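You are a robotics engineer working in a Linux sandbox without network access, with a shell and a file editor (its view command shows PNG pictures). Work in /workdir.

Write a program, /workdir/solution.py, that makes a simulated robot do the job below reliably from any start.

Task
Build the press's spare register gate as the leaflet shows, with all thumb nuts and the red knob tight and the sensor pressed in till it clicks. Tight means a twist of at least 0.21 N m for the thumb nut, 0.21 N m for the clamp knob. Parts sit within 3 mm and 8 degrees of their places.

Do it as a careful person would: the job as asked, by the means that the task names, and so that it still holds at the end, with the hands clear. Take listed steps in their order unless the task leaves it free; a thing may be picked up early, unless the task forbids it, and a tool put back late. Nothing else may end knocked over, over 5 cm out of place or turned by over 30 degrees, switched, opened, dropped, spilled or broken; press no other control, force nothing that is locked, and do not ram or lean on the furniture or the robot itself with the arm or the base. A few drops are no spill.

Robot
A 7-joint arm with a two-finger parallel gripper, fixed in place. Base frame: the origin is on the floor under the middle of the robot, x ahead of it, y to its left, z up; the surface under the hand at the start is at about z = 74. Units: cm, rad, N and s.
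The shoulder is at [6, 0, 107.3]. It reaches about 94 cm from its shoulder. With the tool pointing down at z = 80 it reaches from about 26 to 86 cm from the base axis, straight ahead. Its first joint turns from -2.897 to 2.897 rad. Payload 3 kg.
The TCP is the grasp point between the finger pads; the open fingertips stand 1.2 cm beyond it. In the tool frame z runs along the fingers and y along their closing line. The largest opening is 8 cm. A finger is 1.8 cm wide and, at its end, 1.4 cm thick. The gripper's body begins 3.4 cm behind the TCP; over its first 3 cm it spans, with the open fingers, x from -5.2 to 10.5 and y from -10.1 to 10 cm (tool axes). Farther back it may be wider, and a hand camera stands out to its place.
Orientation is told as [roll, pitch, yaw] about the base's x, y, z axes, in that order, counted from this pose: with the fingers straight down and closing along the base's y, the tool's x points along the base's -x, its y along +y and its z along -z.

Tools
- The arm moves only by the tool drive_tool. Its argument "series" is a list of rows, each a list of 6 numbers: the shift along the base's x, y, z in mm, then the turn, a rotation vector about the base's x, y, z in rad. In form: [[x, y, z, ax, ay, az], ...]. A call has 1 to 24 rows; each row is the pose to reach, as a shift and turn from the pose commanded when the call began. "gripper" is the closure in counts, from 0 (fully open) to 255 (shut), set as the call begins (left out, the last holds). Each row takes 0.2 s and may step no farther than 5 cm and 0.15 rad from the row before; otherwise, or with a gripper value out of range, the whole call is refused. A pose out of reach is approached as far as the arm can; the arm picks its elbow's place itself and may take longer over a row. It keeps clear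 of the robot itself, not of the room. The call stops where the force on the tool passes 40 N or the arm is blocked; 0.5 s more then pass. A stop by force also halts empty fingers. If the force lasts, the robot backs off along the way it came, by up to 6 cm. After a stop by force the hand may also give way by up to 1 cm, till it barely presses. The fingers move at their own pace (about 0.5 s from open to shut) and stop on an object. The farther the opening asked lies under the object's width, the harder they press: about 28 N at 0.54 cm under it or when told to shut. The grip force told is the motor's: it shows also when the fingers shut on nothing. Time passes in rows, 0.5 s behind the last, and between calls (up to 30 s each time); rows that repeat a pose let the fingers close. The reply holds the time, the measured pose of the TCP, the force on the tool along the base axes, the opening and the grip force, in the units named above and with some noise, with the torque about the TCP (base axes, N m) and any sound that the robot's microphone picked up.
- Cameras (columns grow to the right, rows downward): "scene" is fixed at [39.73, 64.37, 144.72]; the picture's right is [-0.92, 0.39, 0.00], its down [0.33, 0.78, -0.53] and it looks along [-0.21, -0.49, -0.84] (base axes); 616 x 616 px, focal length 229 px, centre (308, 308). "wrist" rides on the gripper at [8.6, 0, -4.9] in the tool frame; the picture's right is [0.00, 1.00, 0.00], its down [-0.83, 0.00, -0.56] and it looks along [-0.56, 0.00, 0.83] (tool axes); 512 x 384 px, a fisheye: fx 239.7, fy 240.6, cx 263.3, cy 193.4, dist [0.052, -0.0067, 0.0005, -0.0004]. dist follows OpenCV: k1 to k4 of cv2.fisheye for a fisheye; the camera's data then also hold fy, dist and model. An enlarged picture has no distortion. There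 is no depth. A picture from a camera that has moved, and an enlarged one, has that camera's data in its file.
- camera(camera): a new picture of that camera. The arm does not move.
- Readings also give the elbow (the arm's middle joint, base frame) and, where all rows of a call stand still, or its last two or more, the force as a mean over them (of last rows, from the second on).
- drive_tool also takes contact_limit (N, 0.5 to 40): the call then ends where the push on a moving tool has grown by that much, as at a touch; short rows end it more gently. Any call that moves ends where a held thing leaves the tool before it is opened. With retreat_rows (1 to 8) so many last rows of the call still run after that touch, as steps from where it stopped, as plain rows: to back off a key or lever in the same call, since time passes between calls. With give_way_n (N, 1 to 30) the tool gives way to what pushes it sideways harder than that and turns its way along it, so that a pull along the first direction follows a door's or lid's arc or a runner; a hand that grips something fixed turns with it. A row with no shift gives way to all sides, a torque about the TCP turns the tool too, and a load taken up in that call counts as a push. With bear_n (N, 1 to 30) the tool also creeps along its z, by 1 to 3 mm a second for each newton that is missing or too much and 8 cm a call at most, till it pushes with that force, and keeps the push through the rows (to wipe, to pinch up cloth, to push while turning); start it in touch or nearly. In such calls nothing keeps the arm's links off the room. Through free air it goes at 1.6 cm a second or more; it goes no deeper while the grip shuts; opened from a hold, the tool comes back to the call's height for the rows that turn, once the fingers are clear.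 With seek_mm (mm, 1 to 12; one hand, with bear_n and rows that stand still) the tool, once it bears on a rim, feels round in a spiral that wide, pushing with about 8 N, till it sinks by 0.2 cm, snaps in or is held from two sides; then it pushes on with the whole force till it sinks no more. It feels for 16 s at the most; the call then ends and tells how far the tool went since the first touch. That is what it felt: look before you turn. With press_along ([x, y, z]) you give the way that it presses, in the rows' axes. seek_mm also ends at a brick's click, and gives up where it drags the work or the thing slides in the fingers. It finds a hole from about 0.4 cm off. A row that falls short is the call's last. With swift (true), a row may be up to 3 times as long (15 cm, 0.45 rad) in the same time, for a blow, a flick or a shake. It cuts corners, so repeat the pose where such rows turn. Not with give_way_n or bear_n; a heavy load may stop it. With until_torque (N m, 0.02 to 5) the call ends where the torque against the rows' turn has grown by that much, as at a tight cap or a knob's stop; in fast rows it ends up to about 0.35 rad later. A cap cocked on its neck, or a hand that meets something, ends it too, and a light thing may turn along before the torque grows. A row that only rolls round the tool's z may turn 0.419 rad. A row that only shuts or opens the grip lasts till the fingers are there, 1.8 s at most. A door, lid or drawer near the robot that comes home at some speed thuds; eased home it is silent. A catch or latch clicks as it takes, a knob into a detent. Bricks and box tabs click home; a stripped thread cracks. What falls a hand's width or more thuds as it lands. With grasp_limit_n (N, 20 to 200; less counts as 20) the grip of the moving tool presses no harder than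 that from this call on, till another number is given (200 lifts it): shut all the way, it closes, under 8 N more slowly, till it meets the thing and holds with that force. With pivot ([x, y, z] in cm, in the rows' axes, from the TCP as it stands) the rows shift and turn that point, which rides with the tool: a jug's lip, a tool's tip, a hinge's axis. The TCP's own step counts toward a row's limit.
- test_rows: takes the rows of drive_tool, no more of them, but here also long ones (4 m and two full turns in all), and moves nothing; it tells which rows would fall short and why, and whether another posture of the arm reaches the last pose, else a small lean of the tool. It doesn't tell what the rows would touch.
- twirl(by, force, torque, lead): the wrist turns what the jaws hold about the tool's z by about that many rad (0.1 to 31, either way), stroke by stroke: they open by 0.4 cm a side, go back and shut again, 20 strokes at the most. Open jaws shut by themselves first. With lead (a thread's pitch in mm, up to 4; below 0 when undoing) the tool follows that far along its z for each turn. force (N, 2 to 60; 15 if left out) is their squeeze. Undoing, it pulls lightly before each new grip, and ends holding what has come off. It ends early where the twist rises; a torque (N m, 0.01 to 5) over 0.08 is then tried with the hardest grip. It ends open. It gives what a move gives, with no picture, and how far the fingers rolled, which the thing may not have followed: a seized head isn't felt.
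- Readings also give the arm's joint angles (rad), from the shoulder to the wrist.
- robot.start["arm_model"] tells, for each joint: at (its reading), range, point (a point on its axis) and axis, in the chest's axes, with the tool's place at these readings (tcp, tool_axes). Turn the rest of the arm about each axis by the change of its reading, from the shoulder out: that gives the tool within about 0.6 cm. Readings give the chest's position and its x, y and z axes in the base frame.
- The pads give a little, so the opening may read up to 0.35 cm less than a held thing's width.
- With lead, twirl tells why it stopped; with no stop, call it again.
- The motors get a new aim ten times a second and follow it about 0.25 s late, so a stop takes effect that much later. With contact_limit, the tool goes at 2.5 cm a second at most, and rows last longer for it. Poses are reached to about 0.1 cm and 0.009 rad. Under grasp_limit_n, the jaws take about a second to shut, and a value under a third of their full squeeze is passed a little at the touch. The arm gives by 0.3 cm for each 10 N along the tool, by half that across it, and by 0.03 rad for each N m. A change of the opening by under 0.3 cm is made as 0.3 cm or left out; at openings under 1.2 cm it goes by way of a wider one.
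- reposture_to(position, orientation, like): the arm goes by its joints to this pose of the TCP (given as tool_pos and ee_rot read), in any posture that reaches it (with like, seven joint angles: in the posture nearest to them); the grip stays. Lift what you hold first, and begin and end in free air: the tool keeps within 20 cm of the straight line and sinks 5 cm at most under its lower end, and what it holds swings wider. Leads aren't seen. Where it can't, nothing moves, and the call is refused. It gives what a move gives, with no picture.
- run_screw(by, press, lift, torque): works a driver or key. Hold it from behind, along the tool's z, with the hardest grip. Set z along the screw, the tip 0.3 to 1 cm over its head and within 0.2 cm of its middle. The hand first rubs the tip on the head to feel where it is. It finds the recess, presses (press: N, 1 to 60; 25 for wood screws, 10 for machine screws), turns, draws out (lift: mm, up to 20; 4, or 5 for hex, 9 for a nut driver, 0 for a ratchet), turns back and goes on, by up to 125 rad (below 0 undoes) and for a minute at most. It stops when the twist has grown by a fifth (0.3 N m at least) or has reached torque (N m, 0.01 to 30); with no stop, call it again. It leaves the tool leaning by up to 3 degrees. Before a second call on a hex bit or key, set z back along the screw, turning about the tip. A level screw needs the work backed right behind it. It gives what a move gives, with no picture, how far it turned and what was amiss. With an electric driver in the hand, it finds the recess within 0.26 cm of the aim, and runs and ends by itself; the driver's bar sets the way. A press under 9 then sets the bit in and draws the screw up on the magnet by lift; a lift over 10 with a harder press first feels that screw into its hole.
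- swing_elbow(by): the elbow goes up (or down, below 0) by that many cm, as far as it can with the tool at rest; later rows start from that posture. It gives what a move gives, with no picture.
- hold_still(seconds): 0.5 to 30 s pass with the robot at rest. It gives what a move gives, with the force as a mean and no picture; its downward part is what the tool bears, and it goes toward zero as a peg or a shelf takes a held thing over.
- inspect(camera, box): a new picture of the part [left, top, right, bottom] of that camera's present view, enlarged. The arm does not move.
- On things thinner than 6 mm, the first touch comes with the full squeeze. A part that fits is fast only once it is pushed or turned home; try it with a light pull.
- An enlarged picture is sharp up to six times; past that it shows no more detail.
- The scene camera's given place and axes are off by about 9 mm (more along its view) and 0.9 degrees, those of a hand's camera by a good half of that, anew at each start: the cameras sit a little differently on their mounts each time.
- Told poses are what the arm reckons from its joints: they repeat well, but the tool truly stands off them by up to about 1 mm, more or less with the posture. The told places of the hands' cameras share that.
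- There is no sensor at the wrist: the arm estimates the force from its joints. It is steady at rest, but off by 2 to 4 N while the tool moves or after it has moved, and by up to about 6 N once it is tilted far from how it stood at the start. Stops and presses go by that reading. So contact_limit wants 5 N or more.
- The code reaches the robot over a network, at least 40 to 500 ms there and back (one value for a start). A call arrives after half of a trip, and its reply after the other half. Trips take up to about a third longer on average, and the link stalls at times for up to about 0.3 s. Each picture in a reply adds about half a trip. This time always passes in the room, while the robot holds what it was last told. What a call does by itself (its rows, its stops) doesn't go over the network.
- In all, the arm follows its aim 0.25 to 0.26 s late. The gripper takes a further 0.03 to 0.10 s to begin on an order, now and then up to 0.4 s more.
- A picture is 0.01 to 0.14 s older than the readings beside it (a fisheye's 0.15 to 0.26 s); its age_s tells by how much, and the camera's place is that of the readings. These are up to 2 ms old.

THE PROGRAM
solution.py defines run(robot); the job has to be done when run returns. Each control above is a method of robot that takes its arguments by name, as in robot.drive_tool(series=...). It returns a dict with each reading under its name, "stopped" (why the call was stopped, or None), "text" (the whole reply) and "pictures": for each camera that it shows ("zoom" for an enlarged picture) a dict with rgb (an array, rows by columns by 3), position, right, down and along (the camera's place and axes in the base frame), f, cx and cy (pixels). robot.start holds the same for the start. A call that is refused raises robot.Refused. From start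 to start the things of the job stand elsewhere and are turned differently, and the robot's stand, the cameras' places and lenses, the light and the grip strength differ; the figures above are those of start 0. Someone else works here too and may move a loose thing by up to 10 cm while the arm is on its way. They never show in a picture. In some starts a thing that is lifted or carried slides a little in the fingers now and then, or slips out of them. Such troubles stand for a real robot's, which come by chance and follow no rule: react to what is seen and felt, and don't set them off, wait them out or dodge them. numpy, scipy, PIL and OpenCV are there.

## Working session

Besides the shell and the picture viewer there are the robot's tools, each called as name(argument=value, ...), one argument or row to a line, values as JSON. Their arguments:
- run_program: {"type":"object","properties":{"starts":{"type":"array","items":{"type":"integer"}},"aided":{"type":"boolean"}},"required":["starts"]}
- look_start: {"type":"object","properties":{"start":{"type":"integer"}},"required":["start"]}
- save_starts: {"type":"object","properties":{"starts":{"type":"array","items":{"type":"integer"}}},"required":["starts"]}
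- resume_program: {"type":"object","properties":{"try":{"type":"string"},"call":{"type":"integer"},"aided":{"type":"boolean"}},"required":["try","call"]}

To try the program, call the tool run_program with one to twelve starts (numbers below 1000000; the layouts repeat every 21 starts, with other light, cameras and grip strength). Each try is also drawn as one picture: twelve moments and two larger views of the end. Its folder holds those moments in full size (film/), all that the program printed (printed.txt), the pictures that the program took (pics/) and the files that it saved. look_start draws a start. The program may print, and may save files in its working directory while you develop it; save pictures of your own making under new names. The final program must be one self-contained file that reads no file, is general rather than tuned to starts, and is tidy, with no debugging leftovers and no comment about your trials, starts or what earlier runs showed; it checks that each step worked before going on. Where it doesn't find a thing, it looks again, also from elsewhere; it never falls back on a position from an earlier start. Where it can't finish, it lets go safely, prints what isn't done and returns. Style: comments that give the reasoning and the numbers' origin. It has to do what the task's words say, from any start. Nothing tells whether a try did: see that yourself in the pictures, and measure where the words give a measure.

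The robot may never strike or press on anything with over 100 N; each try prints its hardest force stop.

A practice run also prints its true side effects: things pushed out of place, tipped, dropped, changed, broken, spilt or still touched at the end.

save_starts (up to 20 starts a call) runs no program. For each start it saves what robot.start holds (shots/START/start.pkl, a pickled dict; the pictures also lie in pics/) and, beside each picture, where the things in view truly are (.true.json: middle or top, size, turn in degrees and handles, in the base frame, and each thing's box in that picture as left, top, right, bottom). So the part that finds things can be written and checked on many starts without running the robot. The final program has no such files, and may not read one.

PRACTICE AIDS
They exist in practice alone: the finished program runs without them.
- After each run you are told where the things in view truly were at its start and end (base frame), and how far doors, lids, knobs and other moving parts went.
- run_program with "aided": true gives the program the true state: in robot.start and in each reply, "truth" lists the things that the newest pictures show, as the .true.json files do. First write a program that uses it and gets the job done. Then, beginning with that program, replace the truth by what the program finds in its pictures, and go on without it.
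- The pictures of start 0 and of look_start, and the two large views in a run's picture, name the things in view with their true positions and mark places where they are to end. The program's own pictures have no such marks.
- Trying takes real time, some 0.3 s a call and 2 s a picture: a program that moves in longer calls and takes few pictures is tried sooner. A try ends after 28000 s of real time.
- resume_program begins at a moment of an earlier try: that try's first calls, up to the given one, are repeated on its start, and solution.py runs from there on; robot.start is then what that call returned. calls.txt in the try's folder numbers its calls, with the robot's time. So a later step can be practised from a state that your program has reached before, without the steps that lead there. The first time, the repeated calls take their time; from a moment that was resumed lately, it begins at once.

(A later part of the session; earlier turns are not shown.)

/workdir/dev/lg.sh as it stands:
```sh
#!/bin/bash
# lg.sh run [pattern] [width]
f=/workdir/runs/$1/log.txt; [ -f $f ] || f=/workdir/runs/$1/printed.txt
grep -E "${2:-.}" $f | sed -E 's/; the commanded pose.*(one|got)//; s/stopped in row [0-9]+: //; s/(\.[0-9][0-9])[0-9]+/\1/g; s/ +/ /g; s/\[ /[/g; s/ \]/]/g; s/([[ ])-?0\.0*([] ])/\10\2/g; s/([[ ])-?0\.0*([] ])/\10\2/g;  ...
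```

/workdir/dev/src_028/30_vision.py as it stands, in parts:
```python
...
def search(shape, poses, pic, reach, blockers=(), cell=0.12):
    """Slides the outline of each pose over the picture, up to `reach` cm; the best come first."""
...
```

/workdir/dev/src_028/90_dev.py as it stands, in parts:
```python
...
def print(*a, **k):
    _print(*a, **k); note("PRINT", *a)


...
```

run_program(
  starts=[2,10,9,12,13,14,15,17],
  aided=true,
)

```text
start 2: the program ran to its end; ended at 1484 s after 770 calls; force stops 4, the hardest at 40 N; side effects: none; picture: runs/029_start2/film.png
truly, at the start (base frame, cm): drive roller middle [50.8, 60.5, 76.6], turned 4.0 degrees; pinch roller middle [50.4, 66.5, 76.6], turned 4.0 degrees; bridge bar middle [55.8, 52.5, 74.6], turned 0.0 degrees; head stop bar middle [59.6, 44.8, 74.7], turned -6.0 degrees; stop finger middle [66.7, 1.8, 76.6], turned -86.0 degrees; stop finger middle [67.1, -3.8, 76.6], turned -86.0 degrees; stop finger middle [67.4, -9.4, 76.6], turned -86.0 degrees; stop finger middle [67.8, -15.0, 76.6], turned -86.0 degrees; bearing block middle [39.1, 9.9, 76.2], turned -26.0 degrees; pinch spring middle [52.5, -15.2, 75.0], turned 171.0 degrees; bearing block middle [54.6, 2.9, 76.2], turned 12.0 degrees; side guide middle [84.0, -2.7, 74.7], turned 175.0 degrees; jogger pad middle [40.1, 14.6, 75.1], turned -110.0 degrees; clamp knob middle [54.6, -3.5, 74.8], turned 157.0 degrees; sheet sensor middle [65.7, 6.1, 75.1], turned 166.0 degrees; thumb nut middle [48.6, 5.8, 74.8], turned -160.0 degrees
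truly, at the end (base frame, cm): drive roller middle [57.5, 25.1, 76.4], turned -90.0 degrees; pinch roller middle [57.5, 25.0, 78.8], turned -90.0 degrees; bridge bar middle [55.5, 24.9, 85.5], turned -90.0 degrees; head stop bar middle [64.2, 25.0, 76.7], turned -90.0 degrees; stop finger middle [64.2, 22.9, 78.0], turned -90.0 degrees; stop finger middle [64.2, 26.9, 78.0], turned -90.0 degrees; stop finger middle [64.2, 30.9, 78.0], turned -90.0 degrees; stop finger middle [64.2, 19.0, 78.0], turned -90.0 degrees; bearing block middle [57.5, 14.1, 81.6], turned 0.0 degrees; bearing block middle [57.5, 35.9, 81.6], turned 0.0 degrees; side guide middle [49.3, 13.6, 78.3], turned 90.0 degrees; jogger pad middle [49.4, 36.4, 78.7], turned -90.0 degrees; clamp knob middle [47.2, 13.6, 79.8], turned 175.0 degrees; sheet sensor middle [53.7, 24.9, 85.9], turned -74.0 degrees; thumb nut middle [57.5, 38.1, 86.9], turned -80.0 degrees; thumb nut middle [64.2, 14.2, 78.2], turned 109.0 degrees
588 heard: snap
The gate is built.
real 1607s

start 10: the program ran to its end; ended at 1520 s after 747 calls; force stops 1, the hardest at 40 N; side effects: none; picture: runs/029_start10/film.png
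truly, at the start (base frame, cm): drive roller middle [16.4, 73.4, 76.6], turned 45.0 degrees; pinch roller middle [12.2, 77.7, 76.6], turned 45.0 degrees; bridge bar middle [17.4, 64.0, 74.6], turned 46.0 degrees; head stop bar middle [17.9, 53.6, 74.7], turned 41.0 degrees; stop finger middle [59.4, 32.9, 76.6], turned -49.0 degrees; stop finger middle [63.1, 28.6, 76.6], turned -49.0 degrees; stop finger middle [66.8, 24.4, 76.6], turned -49.0 degrees; stop finger middle [70.4, 20.2, 76.6], turned -49.0 degrees; bearing block middle [63.8, 37.6, 76.2], turned -72.0 degrees; pinch spring middle [47.3, 19.4, 75.0], turned -123.0 degrees; bearing block middle [69.9, 32.0, 76.2], turned -58.0 degrees; pinch spring middle [57.6, 39.7, 75.0], turned 98.0 degrees; side guide middle [44.1, 15.8, 74.7], turned 45.0 degrees; jogger pad middle [53.9, 18.5, 75.1], turned -94.0 degrees; clamp knob middle [56.8, 3.6, 74.8], turned 164.0 degrees; sheet sensor middle [41.7, 9.2, 75.1], turned 174.0 degrees
truly, at the end (base frame, cm): drive roller middle [37.1, 44.2, 76.4], turned -45.0 degrees; pinch roller middle [37.1, 44.3, 78.8], turned -45.0 degrees; bridge bar middle [35.7, 42.7, 85.5], turned -45.0 degrees; head stop bar middle [41.9, 49.0, 76.7], turned 135.0 degrees; stop finger middle [43.3, 47.6, 78.0], turned -45.0 degrees; stop finger middle [40.5, 50.4, 78.0], turned -45.0 degrees; stop finger middle [37.7, 53.2, 78.0], turned -45.0 degrees; stop finger middle [46.2, 44.8, 78.0], turned -45.0 degrees; bearing block middle [29.5, 51.9, 81.6], turned -45.0 degrees; bearing block middle [44.9, 36.5, 81.6], turned 135.0 degrees; side guide middle [39.5, 30.5, 78.3], turned -45.0 degrees; jogger pad middle [23.3, 46.6, 78.7], turned -45.0 degrees; clamp knob middle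 [37.9, 28.8, 79.8], turned -151.0 degrees; sheet sensor middle [34.4, 41.4, 85.9], turned -51.0 degrees; thumb nut middle [27.9, 53.5, 86.9], turned -173.0 degrees; thumb nut middle [46.4, 34.9, 86.9], turned 79.0 degrees
609 heard: snap
The gate is built.
real 1486s

start 9: the program ran to its end; ended at 1660 s after 762 calls; force stops 0; side effects: none; picture: runs/029_start9/film.png
truly, at the start (base frame, cm): drive roller middle [5.5, 71.3, 76.6], turned 37.0 degrees; pinch roller middle [1.9, 76.1, 76.6], turned 37.0 degrees; bridge bar middle [11.9, 65.4, 74.6], turned 45.0 degrees; head stop bar middle [20.4, 62.1, 74.7], turned 50.0 degrees; stop finger middle [52.6, 33.3, 76.6], turned -42.0 degrees; stop finger middle [56.8, 29.5, 76.6], turned -42.0 degrees; stop finger middle [61.0, 25.8, 76.6], turned -42.0 degrees; stop finger middle [65.2, 22.1, 76.6], turned -42.0 degrees; bearing block middle [29.0, 44.9, 76.8], turned -171.0 degrees; pinch spring middle [22.3, 26.6, 75.0], turned -4.0 degrees; bearing block middle [49.5, 8.3, 76.2], turned -163.0 degrees; pinch spring middle [40.8, 9.1, 75.0], turned 121.0 degrees; side guide middle [36.0, 25.6, 74.7], turned -30.0 degrees; jogger pad middle [42.3, 23.1, 75.1], turned 111.0 degrees; clamp knob middle [46.2, 50.5, 74.8], turned -12.0 degrees; sheet sensor middle [60.4, 38.8, 75.1], turned 133.0 degrees
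truly, at the end (base frame, cm): drive roller middle [30.0, 44.3, 76.4], turned -45.0 degrees; pinch roller middle [30.1, 44.3, 78.8], turned -45.0 degrees; bridge bar middle [28.7, 42.7, 85.5], turned -45.0 degrees; head stop bar middle [34.8, 49.0, 76.7], turned 135.0 degrees; stop finger middle [36.3, 47.5, 78.0], turned -45.0 degrees; stop finger middle [33.4, 50.4, 78.0], turned -45.0 degrees; stop finger middle [39.1, 44.7, 78.0], turned -45.0 degrees; stop finger middle [30.6, 53.2, 78.0], turned -45.0 degrees; bearing block middle [22.4, 51.9, 81.6], turned -135.0 degrees; bearing block middle [37.8, 36.5, 81.6], turned -135.0 degrees; side guide middle [32.4, 30.4, 78.3], turned -45.0 degrees; jogger pad middle [16.3, 46.6, 78.7], turned 135.0 degrees; clamp knob middle [30.8, 28.8, 79.8], turned -46.0 degrees; sheet sensor middle [27.4, 41.4, 85.9], turned -51.0 degrees; thumb nut middle [27.2, 56.6, 78.2], turned -33.0 degrees; thumb nut middle [20.8, 53.5, 86.9], turned -27.0 degrees
616 heard: snap
The gate is built.
real 1685s

start 12: the program ran to its end; ended at 1502 s after 789 calls; force stops 0; side effects: none; picture: runs/029_start12/film.png
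truly, at the start (base frame, cm): drive roller middle [11.4, 70.1, 76.6], turned 42.0 degrees; pinch roller middle [7.3, 74.5, 76.6], turned 42.0 degrees; bridge bar middle [15.7, 62.9, 74.6], turned 43.0 degrees; head stop bar middle [18.2, 52.2, 74.7], turned 44.0 degrees; stop finger middle [61.0, 35.4, 76.6], turned -45.0 degrees; stop finger middle [64.9, 31.4, 76.6], turned -45.0 degrees; stop finger middle [68.9, 27.4, 76.6], turned -45.0 degrees; stop finger middle [72.8, 23.5, 76.6], turned -45.0 degrees; bearing block middle [80.5, 38.1, 76.2], turned 41.0 degrees; pinch spring middle [49.6, 8.5, 75.0], turned -172.0 degrees; bearing block middle [52.2, 29.1, 76.2], turned -170.0 degrees; pinch spring middle [42.6, 55.7, 75.0], turned 37.0 degrees; side guide middle [41.1, 16.8, 74.7], turned 55.0 degrees; jogger pad middle [62.4, 12.5, 75.1], turned -104.0 degrees; clamp knob middle [53.5, 5.2, 74.8], turned 114.0 degrees; sheet sensor middle [46.9, 22.9, 75.1], turned 52.0 degrees
truly, at the end (base frame, cm): drive roller middle [37.1, 44.2, 76.4], turned 135.0 degrees; pinch roller middle [37.1, 44.2, 78.8], turned 135.0 degrees; bridge bar middle [35.8, 42.7, 85.5], turned -45.0 degrees; head stop bar middle [41.8, 49.0, 76.7], turned 135.0 degrees; stop finger middle [46.1, 44.8, 78.0], turned -45.0 degrees; stop finger middle [43.3, 47.7, 78.0], turned -45.0 degrees; stop finger middle [40.5, 50.4, 78.0], turned -45.0 degrees; stop finger middle [37.7, 53.3, 78.0], turned -45.0 degrees; bearing block middle [29.4, 51.9, 81.6], turned -135.0 degrees; side guide middle [39.5, 30.5, 78.3], turned 134.0 degrees; jogger pad middle [23.4, 46.5, 78.7], turned -45.0 degrees; clamp knob middle [37.9, 28.8, 79.8], turned 152.0 degrees; sheet sensor middle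 [34.5, 41.4, 85.9], turned -75.0 degrees; thumb nut middle [27.9, 53.5, 86.9], turned 180.0 degrees; thumb nut middle [49.5, 41.3, 78.2], turned -93.0 degrees; thumb nut middle [46.4, 34.9, 86.9], turned -151.0 degrees
604 heard: snap
jogger pad: the arm did not get where it should: stopped in row 9: the held thing left the tool; the commanded pose is now the measured one
side guide: the arm did not get where it should: stopped in row 12: the held thing left the tool; the commanded pose is now the measured one
The gate is built.
real 1520s

start 13: the program ran to its end; ended at 1572 s after 773 calls; force stops 0; side effects: none; picture: runs/029_start13/film.png
truly, at the start (base frame, cm): drive roller middle [56.2, 62.2, 76.6], turned -1.0 degrees; pinch roller middle [56.3, 68.2, 76.6], turned -1.0 degrees; bridge bar middle [48.0, 54.1, 74.6], turned -4.0 degrees; head stop bar middle [51.5, 45.3, 74.7], turned 5.0 degrees; stop finger middle [63.0, 1.0, 76.6], turned -91.0 degrees; stop finger middle [62.9, -4.6, 76.6], turned -91.0 degrees; stop finger middle [62.7, -10.2, 76.6], turned -91.0 degrees; stop finger middle [62.6, -15.8, 76.6], turned -91.0 degrees; bearing block middle [43.4, 6.8, 76.2], turned 50.0 degrees; pinch spring middle [50.0, 5.5, 75.0], turned -130.0 degrees; bearing block middle [49.0, -12.8, 76.2], turned -59.0 degrees; pinch spring middle [39.4, 3.0, 75.0], turned 17.0 degrees; side guide middle [34.6, 9.6, 74.7], turned 141.0 degrees; jogger pad middle [41.5, -12.7, 75.1], turned 115.0 degrees; clamp knob middle [69.2, -5.5, 74.8], turned 79.0 degrees; sheet sensor middle [63.0, 18.9, 75.1], turned -83.0 degrees
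truly, at the end (base frame, cm): drive roller middle [52.5, 25.0, 76.4], turned -90.0 degrees; pinch roller middle [52.5, 25.1, 78.8], turned 90.0 degrees; bridge bar middle [50.5, 24.9, 85.5], turned -90.0 degrees; head stop bar middle [59.2, 25.1, 76.7], turned 90.0 degrees; stop finger middle [59.2, 19.0, 78.0], turned -89.0 degrees; stop finger middle [59.2, 23.0, 78.0], turned -90.0 degrees; stop finger middle [59.2, 27.1, 78.0], turned -90.0 degrees; stop finger middle [59.1, 31.0, 78.0], turned -90.0 degrees; bearing block middle [52.4, 14.1, 81.6], turned 91.0 degrees; bearing block middle [52.4, 35.9, 81.6], turned 91.0 degrees; side guide middle [44.3, 13.7, 78.3], turned -90.0 degrees; jogger pad middle [44.4, 36.4, 78.7], turned 90.0 degrees; clamp knob middle [42.2, 13.6, 79.8], turned 112.0 degrees; sheet sensor middle [48.7, 24.9, 85.9], turned -165.0 degrees; thumb nut middle [52.5, 38.1, 86.9], turned 55.0 degrees; thumb nut middle [59.2, 35.8, 78.2], turned 79.0 degrees
left spring: the pinch spring slipped out of the hand
638 heard: snap
The gate is built.
real 1737s

start 14: the program ran to its end; ended at 596 s after 207 calls; force stops 0; side effects: none; picture: runs/029_start14/film.png
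truly, at the start (base frame, cm): drive roller middle [3.8, 68.8, 76.6], turned 44.0 degrees; pinch roller middle [-0.4, 73.1, 76.6], turned 44.0 degrees; bridge bar middle [7.1, 60.7, 74.6], turned 43.0 degrees; head stop bar middle [16.3, 57.8, 74.7], turned 38.0 degrees; stop finger middle [52.7, 34.9, 76.6], turned -48.0 degrees; stop finger middle [56.5, 30.8, 76.6], turned -48.0 degrees; stop finger middle [60.3, 26.6, 76.6], turned -48.0 degrees; stop finger middle [64.0, 22.5, 76.6], turned -48.0 degrees; bearing block middle [26.9, 44.8, 76.8], turned 166.0 degrees; pinch spring middle [65.3, 39.9, 75.0], turned 66.0 degrees; bearing block middle [34.6, 37.1, 76.8], turned 126.0 degrees; pinch spring middle [47.9, 15.2, 75.0], turned 7.0 degrees; side guide middle [27.6, 22.6, 74.7], turned -137.0 degrees; jogger pad middle [61.6, 34.0, 75.1], turned 57.0 degrees; clamp knob middle [50.8, 42.0, 74.8], turned -39.0 degrees; sheet sensor middle [40.9, 15.9, 75.1], turned 51.0 degrees
truly, at the end (base frame, cm): drive roller middle [3.8, 68.8, 76.6], turned 44.0 degrees; pinch roller middle [-0.4, 73.1, 76.6], turned 44.0 degrees; bridge bar middle [7.1, 60.7, 74.6], turned 43.0 degrees; head stop bar middle [16.3, 57.8, 74.7], turned 38.0 degrees; stop finger middle [52.7, 34.9, 76.6], turned -48.0 degrees; stop finger middle [56.5, 30.8, 76.6], turned -48.0 degrees; stop finger middle [60.3, 26.6, 76.6], turned -48.0 degrees; stop finger middle [64.0, 22.5, 76.6], turned -48.0 degrees; bearing block middle [48.1, 5.7, 76.3], turned 135.0 degrees; pinch spring middle [65.3, 39.9, 75.0], turned 66.0 degrees; bearing block middle [34.6, 37.1, 76.8], turned 126.0 degrees; pinch spring middle [47.9, 15.2, 75.0], turned 7.0 degrees; side guide middle [27.6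, 22.6, 74.7], turned -137.0 degrees; jogger pad middle [61.6, 34.0, 75.1], turned 57.0 degrees; clamp knob middle [50.8, 42.0, 74.8], turned -39.0 degrees; sheet sensor middle [40.9, 15.9, 75.1], turned 51.0 degrees
head stop bar: the bearing block is not where it was
head stop bar: the bearing block is not where it was
head stop bar: the bearing block is not where it was
head stop bar: the bearing block is not where it was
head stop bar: the bearing block is not where it was
head stop bar: the bearing block is not where it was
head stop bar: the bearing block is not where it was
head stop bar: the bearing block is not where it was
Stopped: the head stop bar failed 8 times.
Not done: head stop bar, left bar nut, right bar nut, stop finger 1, stop finger 2, stop finger 3, stop finger 4, drive roller, pinch roller, left block, right block, left spring, right spring, bridge bar, left bridge nut, right bridge nut, sheet sensor, jogger pad, side guide, clamp knob.
real 751s

start 15: the program ran to its end; ended at 1505 s after 835 calls; force stops 2, the hardest at 40 N; side effects: none; picture: runs/029_start15/film.png
truly, at the start (base frame, cm): drive roller middle [49.1, 57.3, 76.6], turned -6.0 degrees; pinch roller middle [49.7, 63.3, 76.6], turned -6.0 degrees; bridge bar middle [50.0, 48.6, 74.6], turned 1.0 degrees; head stop bar middle [54.4, 40.1, 74.7], turned -8.0 degrees; stop finger middle [63.2, -1.0, 76.6], turned -94.0 degrees; stop finger middle [62.7, -6.6, 76.6], turned -94.0 degrees; stop finger middle [62.3, -12.2, 76.6], turned -94.0 degrees; stop finger middle [61.9, -17.8, 76.6], turned -94.0 degrees; bearing block middle [72.9, -3.8, 76.2], turned -57.0 degrees; pinch spring middle [71.2, -10.0, 75.0], turned 101.0 degrees; bearing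 block middle [49.1, -1.4, 76.2], turned 163.0 degrees; pinch spring middle [41.9, -8.9, 75.0], turned -37.0 degrees; side guide middle [36.3, -3.5, 74.7], turned -23.0 degrees; jogger pad middle [37.3, -23.8, 75.1], turned 155.0 degrees; clamp knob middle [50.1, -8.4, 74.8], turned -52.0 degrees; sheet sensor middle [80.8, -24.0, 75.1], turned 97.0 degrees
truly, at the end (base frame, cm): drive roller middle [52.5, 20.0, 76.4], turned -90.0 degrees; pinch roller middle [52.5, 20.0, 78.8], turned -90.0 degrees; bridge bar middle [50.5, 20.0, 85.5], turned -90.0 degrees; head stop bar middle [59.2, 20.0, 76.7], turned -90.0 degrees; stop finger middle [59.2, 18.0, 78.0], turned -90.0 degrees; stop finger middle [59.2, 22.0, 78.0], turned -90.0 degrees; stop finger middle [59.2, 26.0, 78.0], turned -90.0 degrees; stop finger middle [59.2, 14.0, 78.0], turned -90.0 degrees; bearing block middle [52.5, 9.1, 81.6], turned 90.0 degrees; bearing block middle [52.4, 30.9, 81.6], turned -180.0 degrees; side guide middle [44.4, 8.7, 78.3], turned -90.0 degrees; jogger pad middle [44.4, 31.4, 78.7], turned 90.0 degrees; clamp knob middle [42.2, 8.6, 79.8], turned -11.0 degrees; sheet sensor middle [48.7, 19.9, 85.9], turned -32.0 degrees; thumb nut middle [59.2, 9.2, 78.2], turned 15.0 degrees; thumb nut middle [52.5, 6.9, 86.9], turned -170.0 degrees
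right block: the arm did not get where it should: stopped in row 8: the held thing left the tool; the commanded pose is now the measured one
right block: the bearing block is not where it was
right block: the bearing block slipped out of the hand
684 heard: snap
The gate is built.
real 1544s

start 17: the program ran to its end; ended at 1291 s after 714 calls; force stops 0; side effects: none; picture: runs/029_start17/film.png
truly, at the start (base frame, cm): drive roller middle [-1.3, 77.9, 76.6], turned 41.0 degrees; pinch roller middle [-5.2, 82.5, 76.6], turned 41.0 degrees; bridge bar middle [5.9, 73.0, 74.6], turned 45.0 degrees; head stop bar middle [13.8, 69.4, 74.7], turned 50.0 degrees; stop finger middle [50.6, 45.1, 76.6], turned -46.0 degrees; stop finger middle [54.6, 41.0, 76.6], turned -46.0 degrees; stop finger middle [58.5, 37.0, 76.6], turned -46.0 degrees; stop finger middle [62.4, 33.0, 76.6], turned -46.0 degrees; bearing block middle [48.1, 30.2, 76.2], turned -18.0 degrees; pinch spring middle [69.6, 43.4, 75.0], turned 91.0 degrees; bearing block middle [48.5, 53.0, 76.2], turned 27.0 degrees; pinch spring middle [40.3, 60.2, 75.0], turned -80.0 degrees; side guide middle [48.4, 20.1, 74.7], turned -119.0 degrees; jogger pad middle [31.4, 31.2, 75.1], turned -153.0 degrees; clamp knob middle [19.4, 37.9, 74.8], turned -84.0 degrees; sheet sensor middle [40.2, 36.4, 75.1], turned 66.0 degrees
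truly, at the end (base frame, cm): drive roller middle [26.5, 54.8, 76.4], turned -45.0 degrees; pinch roller middle [26.5, 54.8, 78.8], turned -45.0 degrees; bridge bar middle [25.1, 53.3, 85.5], turned -45.0 degrees; head stop bar middle [31.2, 59.6, 76.7], turned -45.0 degrees; stop finger middle [35.5, 55.3, 78.0], turned -45.0 degrees; stop finger middle [32.7, 58.1, 78.0], turned -45.0 degrees; stop finger middle [29.8, 60.9, 78.0], turned -45.0 degrees; stop finger middle [27.0, 63.8, 78.0], turned -45.0 degrees; bearing block middle [34.2, 47.0, 81.6], turned 45.0 degrees; bearing block middle [18.8, 62.4, 81.6], turned 45.0 degrees; side guide middle [28.9, 41.1, 78.3], turned -45.0 degrees; jogger pad middle [12.7, 57.2, 78.7], turned 135.0 degrees; clamp knob middle [27.3, 39.5, 79.8], turned -105.0 degrees; sheet sensor middle [23.8, 52.0, 85.9], turned -76.0 degrees; thumb nut middle [35.8, 45.5, 86.9], turned -165.0 degrees; thumb nut middle [23.6, 67.2, 78.2], turned -44.0 degrees
580 heard: snap
The gate is built.
real 1323s
```

```bash
cd /workdir && dev/lg.sh 029_start14 . 170 | head -90
```

```text
12 calibrated [-.06 .23 -.26] [30.01 44.15 73.91] .49 6
26 found leaflet [21.36 13.67 .76] [.86 0 .5] .68
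26 found rack [6.53 -30.77 .04] [0 0 1.] .73
26 found drive roller [-1.43 35.86 2.60] [-1. 0 0] .66
26 found pinch roller [-1.37 41.87 2.56] [-1. 0 0] .86
26 found bridge bar [-4.69 29.84 -.01] [0 0 1.] .74
26 found head stop bar [-.16 19.25 .06] [0 0 1.] .73
26 found side guide [-17.01 -13.55 -.02] [0 0 1.] .78
26 found jogger pad [15.33 -29.43 .02] [0 0 1.] .97
26 found sheet sensor [-14.80 -28.07 1.10] [-1. 0 0] .58
26 found clamp knob [13.19 -16.21 0] [0 0 1.] .73
26 found pinch spring [22.19 -27.84 .02] [0 0 1.] .74
26 found pinch spring [-7.69 -33.24 0] [0 0 1.] .72
26 found bearing block [-1.8 2.67 .59] [0 0 1.] .67
26 found thumb nut [3.97 -15.96 .02] [0 0 1.] .88
26 found thumb nut [-15.94 -21.66 0] [0 0 1.] .84
26 found thumb nut [-5.84 -41.69 0] [0 0 1.] .81
26 found thumb nut [-6.41 -22.67 0] [0 0 1.] .78
40 found bearing block [-1.79 -8.24 .60] [0 0 1.] .60
40 ===== head stop bar real 178s
40 plan bearing block 2.06 [26.79 44.81 76.75] pitch 0 [48.1 5.82 73.91]
43 far .85 [.02 -.03 0 0 0 -.10]
45 near .84 [.06 .05 -.03 0 0 -.09] low .56 T[.03 -.07 .07] 0
46 down None [.01 .03 0 0 0 0] [-2.6 -2.3 1.4]
47 shut 1.57 1.68 [-2.1 -2.6 1.5] 36.1
49 in hand .85 [.02 .01 .01] 0 1.57 T[.07 -.05 .09] 0
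51 in hand .87 [.02 0 -.01] 0 1.57 T[-.04 -.1 .18] 0
52 set down the force on the tool changed by as much as was asked [.02 .01 -.06 0 0 0]
54 plan bearing block 3.75 [34.52 37.01 76.76] pitch .01 [46.80 21.39 73.90]
57 far .73 [.09 -.04 0 0 0 0]
59 near 0 [.09 -.04 -.01 0 0 0] low .59 T[-.02 .12 .04] 0
59 PRINT head stop bar: the bearing block is not where it was
83 found bearing block [-1.84 -8.40 .59] [0 0 1.] .66
83 plan bearing block 5.24 [34.59 36.86 76.75] pitch .01 [46.80 21.39 73.90]
86 far .22 [-.40 -.16 0 0 0 .11]
86 PRINT head stop bar: the bearing block is not where it was
106 found bearing block [-12.55 6.95 4.42] [0 1. 0] .38
106 plan bearing block .28 [17.83 41.85 78.35] pitch 0 [44.58 24.24 74.74]
109 far .09 [0 .17 0 0 0 .02]
109 PRINT head stop bar: the bearing block is not where it was
133 found bearing block [-1.83 -8.34 .59] [0 0 1.] .69
133 plan bearing block 4.43 [34.56 36.92 76.75] pitch 0 [46.80 21.39 73.90]
136 far .29 [-.36 -.21 .02 0 0 .09]
136 PRINT head stop bar: the bearing block is not where it was
160 found bearing block [-1.83 -8.38 .59] [0 0 1.] .71
160 plan bearing block 4.43 [34.58 36.89 76.75] pitch 0 [46.80 21.39 73.90]
163 far .22 [-.33 -.21 .02 0 0 .11]
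163 PRINT head stop bar: the bearing block is not where it was
183 found bearing block [-9.27 2.82 4.43] [0 1. 0] .30
183 plan bearing block .42 [19.67 38.25 78.35] pitch 0 [44.58 24.24 74.74]
186 far .11 [.06 .19 0 0 0 .09]
186 PRINT head stop bar: the bearing block is not where it was
192 found bearing block [-11.63 -10.59 4.43] [0 1. 0] .34
192 plan bearing block 1.28 [30.76 26.87 78.35] pitch 0 [44.58 24.24 74.74]
195 far .06 [.14 .11 0 0 0 -.01]
195 PRINT head stop bar: the bearing block is not where it was
201 found bearing block [3.17 -12.50 2.84] [0 1. 0] .30
201 plan bearing block 4.88 [39.49 39.09 76.75] pitch 15.0 [45.20 19.81 74.74]
205 far .09 [.07 -.57 -.01 0 0 0]
205 PRINT head stop bar: the bearing block is not where it was
205 PRINT Stopped: the head stop bar failed 8 times.
207 PRINT Not done: head stop bar, left bar nut, right bar nut, stop finger 1, stop finger 2, stop finger 3, stop finger 4, drive roller, pinch roller, left block, right 
207 PRINT real 751s
```

```bash
cd /workdir && for r in 029_start2 029_start10 029_start15; do echo == $r; dev/lg.sh $r . 200 | grep -B4 -A3 "STOP.*force" | cut -c1-170; done | head -100
```

```text
== 029_start2
580 sought it [-.08 -.12 -.15 0 -.01 0] [3.6 .9 3.3]
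583 sits sheet sensor .70 .91 [-.08 -.10 .16] [0 0 0] T[.05 .01 -.05] 0
586 pressed 14 [.07 .01 .21 0 0 0] [2.1 -.4 2.7] []
588 PRINT 588 heard: snap
588 STOP the force on the tool passed its limit at 40 N (the readings are from after the stop)
588 pressed 23 [.01 -.04 .10 0 0 0] [1.6 0 .8] ['heard: snap']
591 sits sheet sensor .95 .72 [0 -.04 0] [0 0 0] T[-.04 -.06 .02] 0
591 ===== jogger pad real 1330s
--
677 sits clamp knob .85 .90 [.05 0 .51] [0 0 0] T[-.05 -.03 -.1] 0
700 stroke .49 torque grew by the amount asked; th [2.7 -.1 3.5] -.08 3.04 .33
702 sits clamp knob .85 .90 [0 0 .33] [0 0 0] T[0 -.03 -.03] 0
729 sits clamp knob .87 .92 [0 0 .19] [0 0 0] T[.01 -.04 -.08] 0
736 STOP the force on the tool passed its limit at 40 N (the readings are from after the stop)
736 stroke 0 adings are from after the stop); th [1. 1.9 .3] .12 3.12 .14
738 stroke .8 [2.2 -.2 .2] .02 3.1 .14
740 stroke .8 [-.1 1. .3] .03 3.04 .12
--
746 stroke .80 [1.2 1. 1.6] .11 3.1 .07
748 stroke .79 [1.4 -.6 .5] -.05 3.1 .06
750 stroke .11 torque grew by the amount asked; th [1.8 -.8 1.4] .26 3.17 .04
752 sits clamp knob .91 .90 [0 -.02 .06] [0 0 0] T[-.01 -.01 -.05] 0
753 STOP the force on the tool passed its limit at 40 N (the readings are from after the stop)
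753 stroke 0 adings are from after the stop); th [3.1 -.5 -.1] .05 3.04 .06
755 STOP the force on the tool passed its limit at 40 N (the readings are from after the stop)
755 stroke .18 adings are from after the stop); th [3.4 .3 .5] .11 3.1 .06
757 stroke .79 [1.9 -.9 .3] .02 3.14 .05
759 sits clamp knob .89 .90 [0 -.01 .04] [0 0 0] T[0 -.02 -.04] 0
== 029_start10
492 sits left bridge nut .80 .64 [-.02 0 .29] [0 0 0] 
499 stroke 2.62 torque grew by the amount asked; th [-.4 -1.2 -.6] .02 2.69 .11
501 sits left bridge nut .79 .71 [0 -.01 .07] [0 0 0] 
502 stroke 1.01 torque grew by the amount asked; th [-.7 -3.4 .7] .06 2.66 .07
504 STOP the force on the tool passed its limit at 40 N (the readings are from after the stop)
504 stroke .45 adings are from after the stop); th [1.3 -2. 1.9] .02 2.67 .05
506 stroke 1.19 [1.8 -2.2 -.6] .24 2.72 .04
508 stroke 1.19 [-.7 -1.9 .4] .32 2.72 .02
== 029_start15
752 lowered False [-.01 0 -.14 0 0 0] [2.1 -.6 1.7]
756 sits clamp knob .93 .82 [-.04 0 .67] [0 0 0] T[.06 -.02 -.06] 0
774 sits clamp knob .87 .90 [.02 -.02 .46] [0 0 0] T[-.01 -.01 -.04] 0
791 sits clamp knob .88 .92 [.03 -.01 .29] [0 0 0] T[-.02 -.02 -.07] 0
804 STOP the force on the tool passed its limit at 40 N (the readings are from after the stop)
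804 stroke 0 adings are from after the stop); th [2.7 -.4 1.1] -.03 3.11 .12
806 sits clamp knob .89 .90 [.02 -.01 .16] [0 0 0] T[-.01 -.02 -.05] 0
807 stroke 1.40 [1.7 .2 -1.8] -.07 3.11 .16
--
815 stroke .48 torque grew by the amount asked; th [4.6 -.9 -.2] .03 3.04 .05
817 stroke .05 torque grew by the amount asked; th [2.4 1.1 -.2] -.21 3.04 .04
819 stroke 1.20 [4.5 -1.2 .9] .07 3.08 .04
821 sits clamp knob .88 .91 [.03 0 .08] [0 0 0] T[-.02 -.02 -.07] 0
822 STOP the force on the tool passed its limit at 40 N (the readings are from after the stop)
822 stroke .64 adings are from after the stop); th [1.5 -3.4 1.9] .11 3.08 .08
824 sits clamp knob .89 .92 [.02 0 .09] [0 0 0] T[-.01 -.02 -.08] 0
825 tight 5 .09 39.84 1.4
```

```bash
cd /workdir && cat > dev/t30.py <<'E'
import re,sys,glob
for r in sys.argv[1:]:
  for f in sorted(glob.glob(f'runs/{r}*/log.txt')):
    out=[];name='';sq=''
    for l in open(f):
        m=re.search(r'===== (.*) real',l)
        if m: name=m.group(1);out=[]
        m=re.search(r'shut .*\] ([\d.]+)',l)
        if m: sq=m.group(1)
        m=re.search(r'  stroke ([\d.]+) (.*?)\[.*\] (-?[\d.]+) ([\d.]+) ([\d.]+)',l)
        if m:
            k='T' if 'torque' in m.group(2) else 'F' if m.group(2).strip() else ''
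            out.append(f"{float(m.group(1)):.1f}{k}:{int(round(float(m.group(3))*100))}")
        m=re.search(r'  tight (\d+) ([\d.]+) ([\d.]+) ([\d.]+)',l)
        if m: print(f.split('/')[1][9:],sq[:2],name.replace('left ','l').replace('right ','r')[:5],' '.join(out[-8:]),'|',m.group(2)[1:4],m.group(3)[:2])
E
python dev/t30.py 029 025_start1 025_start4 025_start5
```

```text
10 31 lbar  0.5T:10 0.6T:-13 0.5T:6 1.2:24 1.2:21 | .09 40
10 32 rbar  0.1T:21 0.1T:2 0.1T:7 0.9:-2 0.9:-9 | .07 41
10 32 lbrid 2.6T:2 1.0T:6 0.5F:2 1.2:24 1.2:32 | .04 39
10 31 rbrid 2.5T:5 0.4T:5 0.5T:10 1.2:24 1.2:5 | .07 38
10 32 clamp 0.7T:-17 0.3T:-7 0.1T:-23 1.2:23 1.2:25 | .06 40
12 27 lbar  1.3T:39 1.4T:14 1.8:19 0.9T:25 1.8:-8 0.5T:11 1.2:15 1.2:16 | .05 47
12 26 rbar  0.4T:20 0.2T:-4 0.5T:-4 0.9:13 0.9:15 | .09 41
12 27 lbrid 2.4T:18 1.2T:12 3.0:-1 0.7T:18 1.2:14 1.2:27 | .05 42
12 27 rbrid 2.7T:19 3.0:11 0.7T:20 0.8T:1 1.2:18 1.2:14 | .07 42
12 27 clamp 1.4T:25 0.5T:6 0.1T:4 0.3T:5 1.2:2 1.2:23 | .05 40
13 31 lbar  1.0T:9 0.5T:-3 0.0T:14 1.2:5 1.2:-1 | .11 40
13 31 rbar  0.9T:-34 1.0T:-24 0.4T:-36 1.2:-4 1.2:-5 | .11 40
13 30 lbrid 2.3T:-12 3.0:-3 0.3T:-26 0.7T:-8 1.2:-31 1.2:-33 | .05 41
13 31 rbrid 2.4T:1 3.0:5 0.4T:-21 3.0:2 0.4T:-18 1.2:-16 1.2:-17 | .10 44
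13 30 clamp 0.6T:-33 0.4T:-34 0.1T:-16 1.2:1 1.2:-31 | .03 40
15 32 lbar  0.5T:-5 0.0T:6 0.1T:-16 1.2:21 1.2:17 | .07 39
15 33 rbar  1.0T:-27 0.0T:6 0.0T:-7 1.1:13 1.1:30 | .09 40
15 33 lbrid 2.2T:-7 0.0T:-7 0.1T:0 1.2:25 1.2:20 | .06 38
15 32 rbrid 2.1T:-17 1.1T:-13 0.5T:6 1.2:12 1.2:16 | .08 39
15 33 clamp 1.4:-7 1.4:4 1.4:-1 1.4:1 0.5T:3 0.1T:-21 1.2:7 0.6F:11 | .09 39
17 39 lbar  0.4T:-7 0.3T:2 0.4T:-5 1.2:0 1.2:7 | .02 39
17 40 rbar  0.8T:-3 0.6T:-23 0.1T:-12 1.1:-18 1.1:-8 | .06 40
17 39 lbrid 2.5T:-22 0.4T:-9 0.5T:-13 1.2:-13 1.2:20 | .04 38
17 40 rbrid 2.3T:-5 0.3T:-12 0.7T:-4 1.2:2 1.2:0 | .05 38
17 40 clamp 0.3T:-22 0.2T:-37 0.4T:-23 0.5T:-26 1.2:34 | .04 39
2 27 lbar  0.8T:-5 0.4T:16 0.4T:13 1.2:-13 1.2:40 | .07 40
2 28 rbar  1.2:-4 1.2:3 1.2:29 0.1T:18 1.2:18 0.1T:-5 1.2:28 1.2:33 | .05 42
2 27 lbrid 2.2T:3 2.5T:10 2.0T:10 0.4T:4 2.0T:8 1.2:21 1.2:21 | .02 44
2 27 rbrid 0.1T:-1 0.0T:13 3.0:7 0.1T:17 1.2:29 1.2:-6 | .04 45
2 27 clamp 0.8:-9 0.8:2 0.8:11 0.8:-5 0.1T:26 0.0F:5 0.2F:11 0.8:2 | .04 40
9 42 lbar  0.6T:-2 0.1T:27 0.2T:0 1.2:31 1.2:16 | .08 40
9 41 rbar  1.0T:7 0.2T:3 0.2T:-6 0.5T:-19 1.0:-14 1.0:17 | .08 40
9 42 lbrid 1.2T:12 3.0:-14 1.0T:6 0.1T:-37 0.4T:-9 1.2:28 | .05 37
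9 42 rbrid 1.6T:-6 0.6T:-22 0.4T:-12 1.2:25 1.2:18 | .07 38
9 41 clamp 1.3T:10 1.0T:-16 0.2T:-14 0.4T:-40 0.6T:-1 0.2T:-35 | .04 39
1 35 lbar  1.2T:6 0.1T:34 0.1T:17 1.2:35 1.2:39 | .05 40
1 34 rbar  1.1T:17 0.1T:26 0.6T:14 1.1:45 1.1:36 | .08 42
1 35 lbrid 2.9T:33 0.4T:43 0.3T:47 1.2:4 1.2:12 | .04 39
1 34 rbrid 1.0T:23 0.4T:19 3.0:34 0.4T:23 1.2:7 1.2:19 | .08 43
1 34 clamp 0.9T:25 0.4T:21 0.0T:11 0.5T:14 0.9:31 0.9:41 | .05 40
4 23 lbar  1.8:19 1.8:19 1.8:32 1.8:22 0.8T:-3 0.4T:-6 1.2:0 1.2:-7 | .05 47
4 23 rbar  1.0:10 0.5T:18 1.0:21 1.0:12 1.0:21 0.6T:-6 1.0:-3 1.0:3 | .06 47
4 23 lbrid 2.6T:16 0.5T:10 0.5T:14 1.2:18 1.2:7 | .03 51
4 24 rbrid 2.4T:12 3.0:23 3.0:31 0.4T:14 3.0:19 0.4T:10 1.2:11 1.2:3 | .04 47
4 24 clamp 0.9T:-4 0.1T:-10 0.4T:-21 1.2:18 1.2:23 | .03 40
5 24 lbar  1.3T:19 0.4T:-21 1.4T:17 1.2:18 1.2:-25 | .07 41
5 23 rbar  0.3T:14 1.1:3 1.1:-3 1.1:0 0.3T:4 1.0T:-8 1.1:-4 1.1:14 | .07 45
5 24 lbrid 2.5T:-17 0.4T:12 1.1T:-3 1.2:4 1.2:13 | .06 39
5 24 rbrid 2.1T:2 1.2T:-2 0.1T:13 1.2:37 1.2:22 | .09 39
5 23 clamp 1.2T:0 0.3T:-2 0.3T:10 1.2:3 1.2:27 | .02 40
```

```bash
cd /workdir && ls runs/029_start14/v0[5-9]*; python dev/m.py view/a.png 3 0.75 runs/029_start14/v059_take.jpg runs/029_start14/v086_gone.jpg 2>&1 | tail -1; cat dev/m.py | head -20
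```

```text
runs/029_start14/v051_hand.jpg
runs/029_start14/v059_gone.jpg
runs/029_start14/v059_take.jpg
runs/029_start14/v086_gone.jpg
import sys,numpy as np,cv2
from PIL import Image
# m.py out cols scale files...
out,cols,sc=sys.argv[1],int(sys.argv[2]),float(sys.argv[3])
ims=[]
for f in sys.argv[4:]:
    i=np.array(Image.open(f).convert('RGB'))
    if sc!=1: i=cv2.resize(i,None,fx=sc,fy=sc,interpolation=cv2.INTER_AREA if sc<1 else cv2.INTER_CUBIC)
    i=np.ascontiguousarray(i)
    cv2.putText(i,f.split('/')[-1][:-4],(3,14),0,0.5,(255,0,255),1)
    ims.append(i)
H=max(i.shape[0] for i in ims);W=max(i.shape[1] for i in ims)
ims=[np.pad(i,((0,H-i.shape[0]),(0,W-i.shape[1]),(0,0))) for i in ims]
while len(ims)%cols: ims.append(ims[0]*0)
Image.fromarray(np.vstack([np.hstack(ims[r:r+cols]) for r in range(0,len(ims),cols)])).save(out)
```

```bash
cd /workdir && python - <<'E'
from PIL import Image
a=Image.open('runs/029_start14/v059_take.jpg');b=Image.open('runs/029_start14/v086_gone.jpg')
o=Image.new('RGB',(1536,512));o.paste(a,(0,0));o.paste(b,(1024,0));o.resize((1152,384)).save('view/a.png')
E
```

```text
(no output)
```

View /workdir/view/a.png

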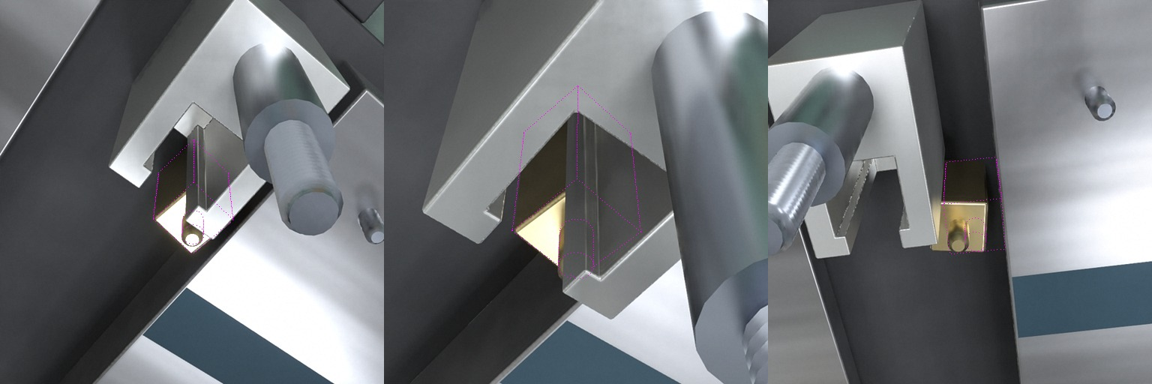

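```bash
cd /workdir && for r in 029_start12 029_start13 029_start15; do echo == $r; dev/lg.sh $r "=====|PRINT|plan|found|gone|far|set down" 120 | awk '/=====/{h=$0;n=0;buf=""} {buf=buf"\n"$0} /PRINT.*(slip|left the tool|arm did|not where)/{if(!n){print buf}else print; n=1; next} n{print}' | grep -v =====; done | cut -c1-110 | head -70
```

```text
== 029_start12

607 plan jogger pad .23 [62.45 12.48 75.14] pitch 15.00 False
610 far .98 [-.14 -.03 .06 0 0 -.01]
617 PRINT jogger pad: the arm did not get where it should: the held thing left the tool
623 found jogger pad [-.68 -26.87 .02] [0 0 1.] .80
623 plan jogger pad .44 [55.73 24.8 75.15] pitch 15.00 False
626 far .98 [-.11 -.08 .06 0 0 0]

642 plan side guide .76 [41.16 16.83 74.74] pitch 15.00 False
645 far .91 [.01 .05 .01 0 0 0]
652 PRINT side guide: the arm did not get where it should: the held thing left the tool
658 found side guide [-11.18 -16.66 1.19] [0 1. 0] .78
658 plan side guide 6.65 [41.60 24.06 75.23] pitch 30.02 [47.14 17.38 74.03]
661 far .48 [.06 -.05 .02 0 0 .01]
671 set down None [.07 -.03 .06 0 0 0]
673 plan side guide .53 [47.14 17.38 74.73] pitch 0 False
676 far .96 [-.02 -.03 .03 0 0 0]
== 029_start13

382 plan pinch spring .43 [49.97 5.53 74.97] pitch 0 False
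385 far 1.0 [.05 .03 0 0 0 0]
390 PRINT left spring: the pinch spring slipped out of the hand
396 found pinch spring [-2.40 -19.58 -.01] [0 0 1.] .85
396 plan pinch spring .49 [50.24 5.42 74.96] pitch 15.00 False
399 far 1.0 [.05 -.01 .02 0 0 0]
== 029_start15

356 plan bearing block .83 [72.88 -3.68 76.23] pitch 14.99 False
360 far .62 [0 -.07 -.01 0 0 -.02]
367 PRINT right block: the arm did not get where it should: the held thing left the tool
373 found bearing block [18.60 -24.86 .86] [0 1. 0] .70
373 plan bearing block .81 [70.63 -2.57 74.80] pitch 14.99 [46.53 -20.20 74.80]
376 far .70 [.11 .04 -.04 0 0 .01]
385 set down the force on the tool changed by as much as was asked [0 .04 .03 0 0 0]
387 plan bearing block 4.11 [46.52 -17.95 74.80] pitch 45.0 [46.52 -17.95 73.96]
390 far .45 [-.12 -.01 -.01 0 0 -.06]
399 set down the force on the tool changed by as much as was asked [.06 .03 .97 0 0 0]
401 plan bearing block .72 [46.52 -17.95 76.21] pitch 15.0 False
404 far 0 [.89 1.17 0 0 0 -.10]
404 PRINT right block: the bearing block is not where it was
410 found bearing block [-6.91 -31.49 .83] [0 1. 0] .65
410 plan bearing block 6.71 [47.46 -12.71 74.80] pitch 44.99 [46.52 -17.95 73.96]
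413 far .52 [.03 -.12 -.01 0 0 .03]
425 set down the force on the tool changed by as much as was asked [.06 .03 .27 0 0 0]
427 plan bearing block .78 [46.52 -17.95 76.21] pitch 15.0 False
430 far .75 [-.03 -.73 0 0 0 -.05]
430 plan bearing block .73 [46.49 -18.69 76.20] pitch 15.00 False
433 far .73 [.05 -.01 0 0 0 .02]
438 PRINT right block: the bearing block slipped out of the hand
444 found bearing block [-3.99 -38.53 .85] [0 1. 0] .71
444 plan bearing block 6.66 [50.70 -17.88 74.81] pitch 45.00 [46.52 -17.95 73.96]
447 far .52 [.04 .10 0 0 0 -.04]
457 set down the force on the tool changed by as much as was asked [.03 0 .06 0 0 0]
459 plan bearing block .78 [46.52 -17.95 76.21] pitch 15.0 False
462 far .65 [-.01 -1.06 0 0 0 -.06]
462 plan bearing block .73 [46.51 -19.02 76.21] pitch 15.00 False
465 far .82 [-.01 -.02 0 0 0 0]
```

```bash
cd /workdir && grep -h "STOP\|stroke" runs/029_start2/log.txt | head -2; grep -h "torque" runs/029_start2/calls.txt | head -2; grep -h "found leaflet\|found rack" runs/02[459]*/log.txt | awk '{print $4, $NF}' | sort | awk '{printf "%s:%s ", substr($1,1,1), substr($2,2,3)}'; echo; grep -h " far " runs/02[59]*/log.txt | awk '{print int($4*10)/10}' | sort | uniq -c | tr '\n' ' '; echo; grep -h " near " runs/02[59]*/log.txt | awk '{print int($4*10)/10}' | sort | uniq -c | tr '\n' ' '; echo;  grep -h " in hand " runs/02[59]*/log.txt | awk '{print int($5*10)/10}' | sort | uniq -c | tr '\n' ' '; echo;  grep -h " found " runs/02[59]*/log.txt | awk '{print int($NF*10)/10}' | sort | uniq -c | tr '\n' ' '
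```

```text
[110 240s]   stroke 0.809 torque grew by the amount asked; th [ 0.9 -2.1  2.4] -0.05 2.67 0.08
[112 244s]   stroke 0.445 torque grew by the amount asked; th [1.5 1.4 0. ] 0.16 2.7 0.064
l:.65 l:.68 l:.68 l:.75 l:.75 l:.76 l:.77 l:.78 l:.78 l:.81 l:.82 l:.82 l:.82 l:.82 l:.9 l:.91 l:.98 l:.99 r:.70 r:.70 r:.73 r:.81 r:.81 r:.89 r:.9 r:.91 r:.92 r:.92 r:.92 r:.92 r:.94 r:.94 r:.95 r:.95 r:.96 r:.97 
     27 0       1 0.1       3 0.2       2 0.4       4 0.5      16 0.6      79 0.7      64 0.8     105 0.9      27 1 
      1 0       1 0.4       2 0.5       6 0.6      52 0.7     105 0.8     122 0.9       3 1 
      6 0.5      40 0.6     174 0.7     177 0.8     209 0.9      17 1 
      8 0       4 0.3       2 0.4      12 0.5      40 0.6      75 0.7      90 0.8      43 0.9       1 1 
```

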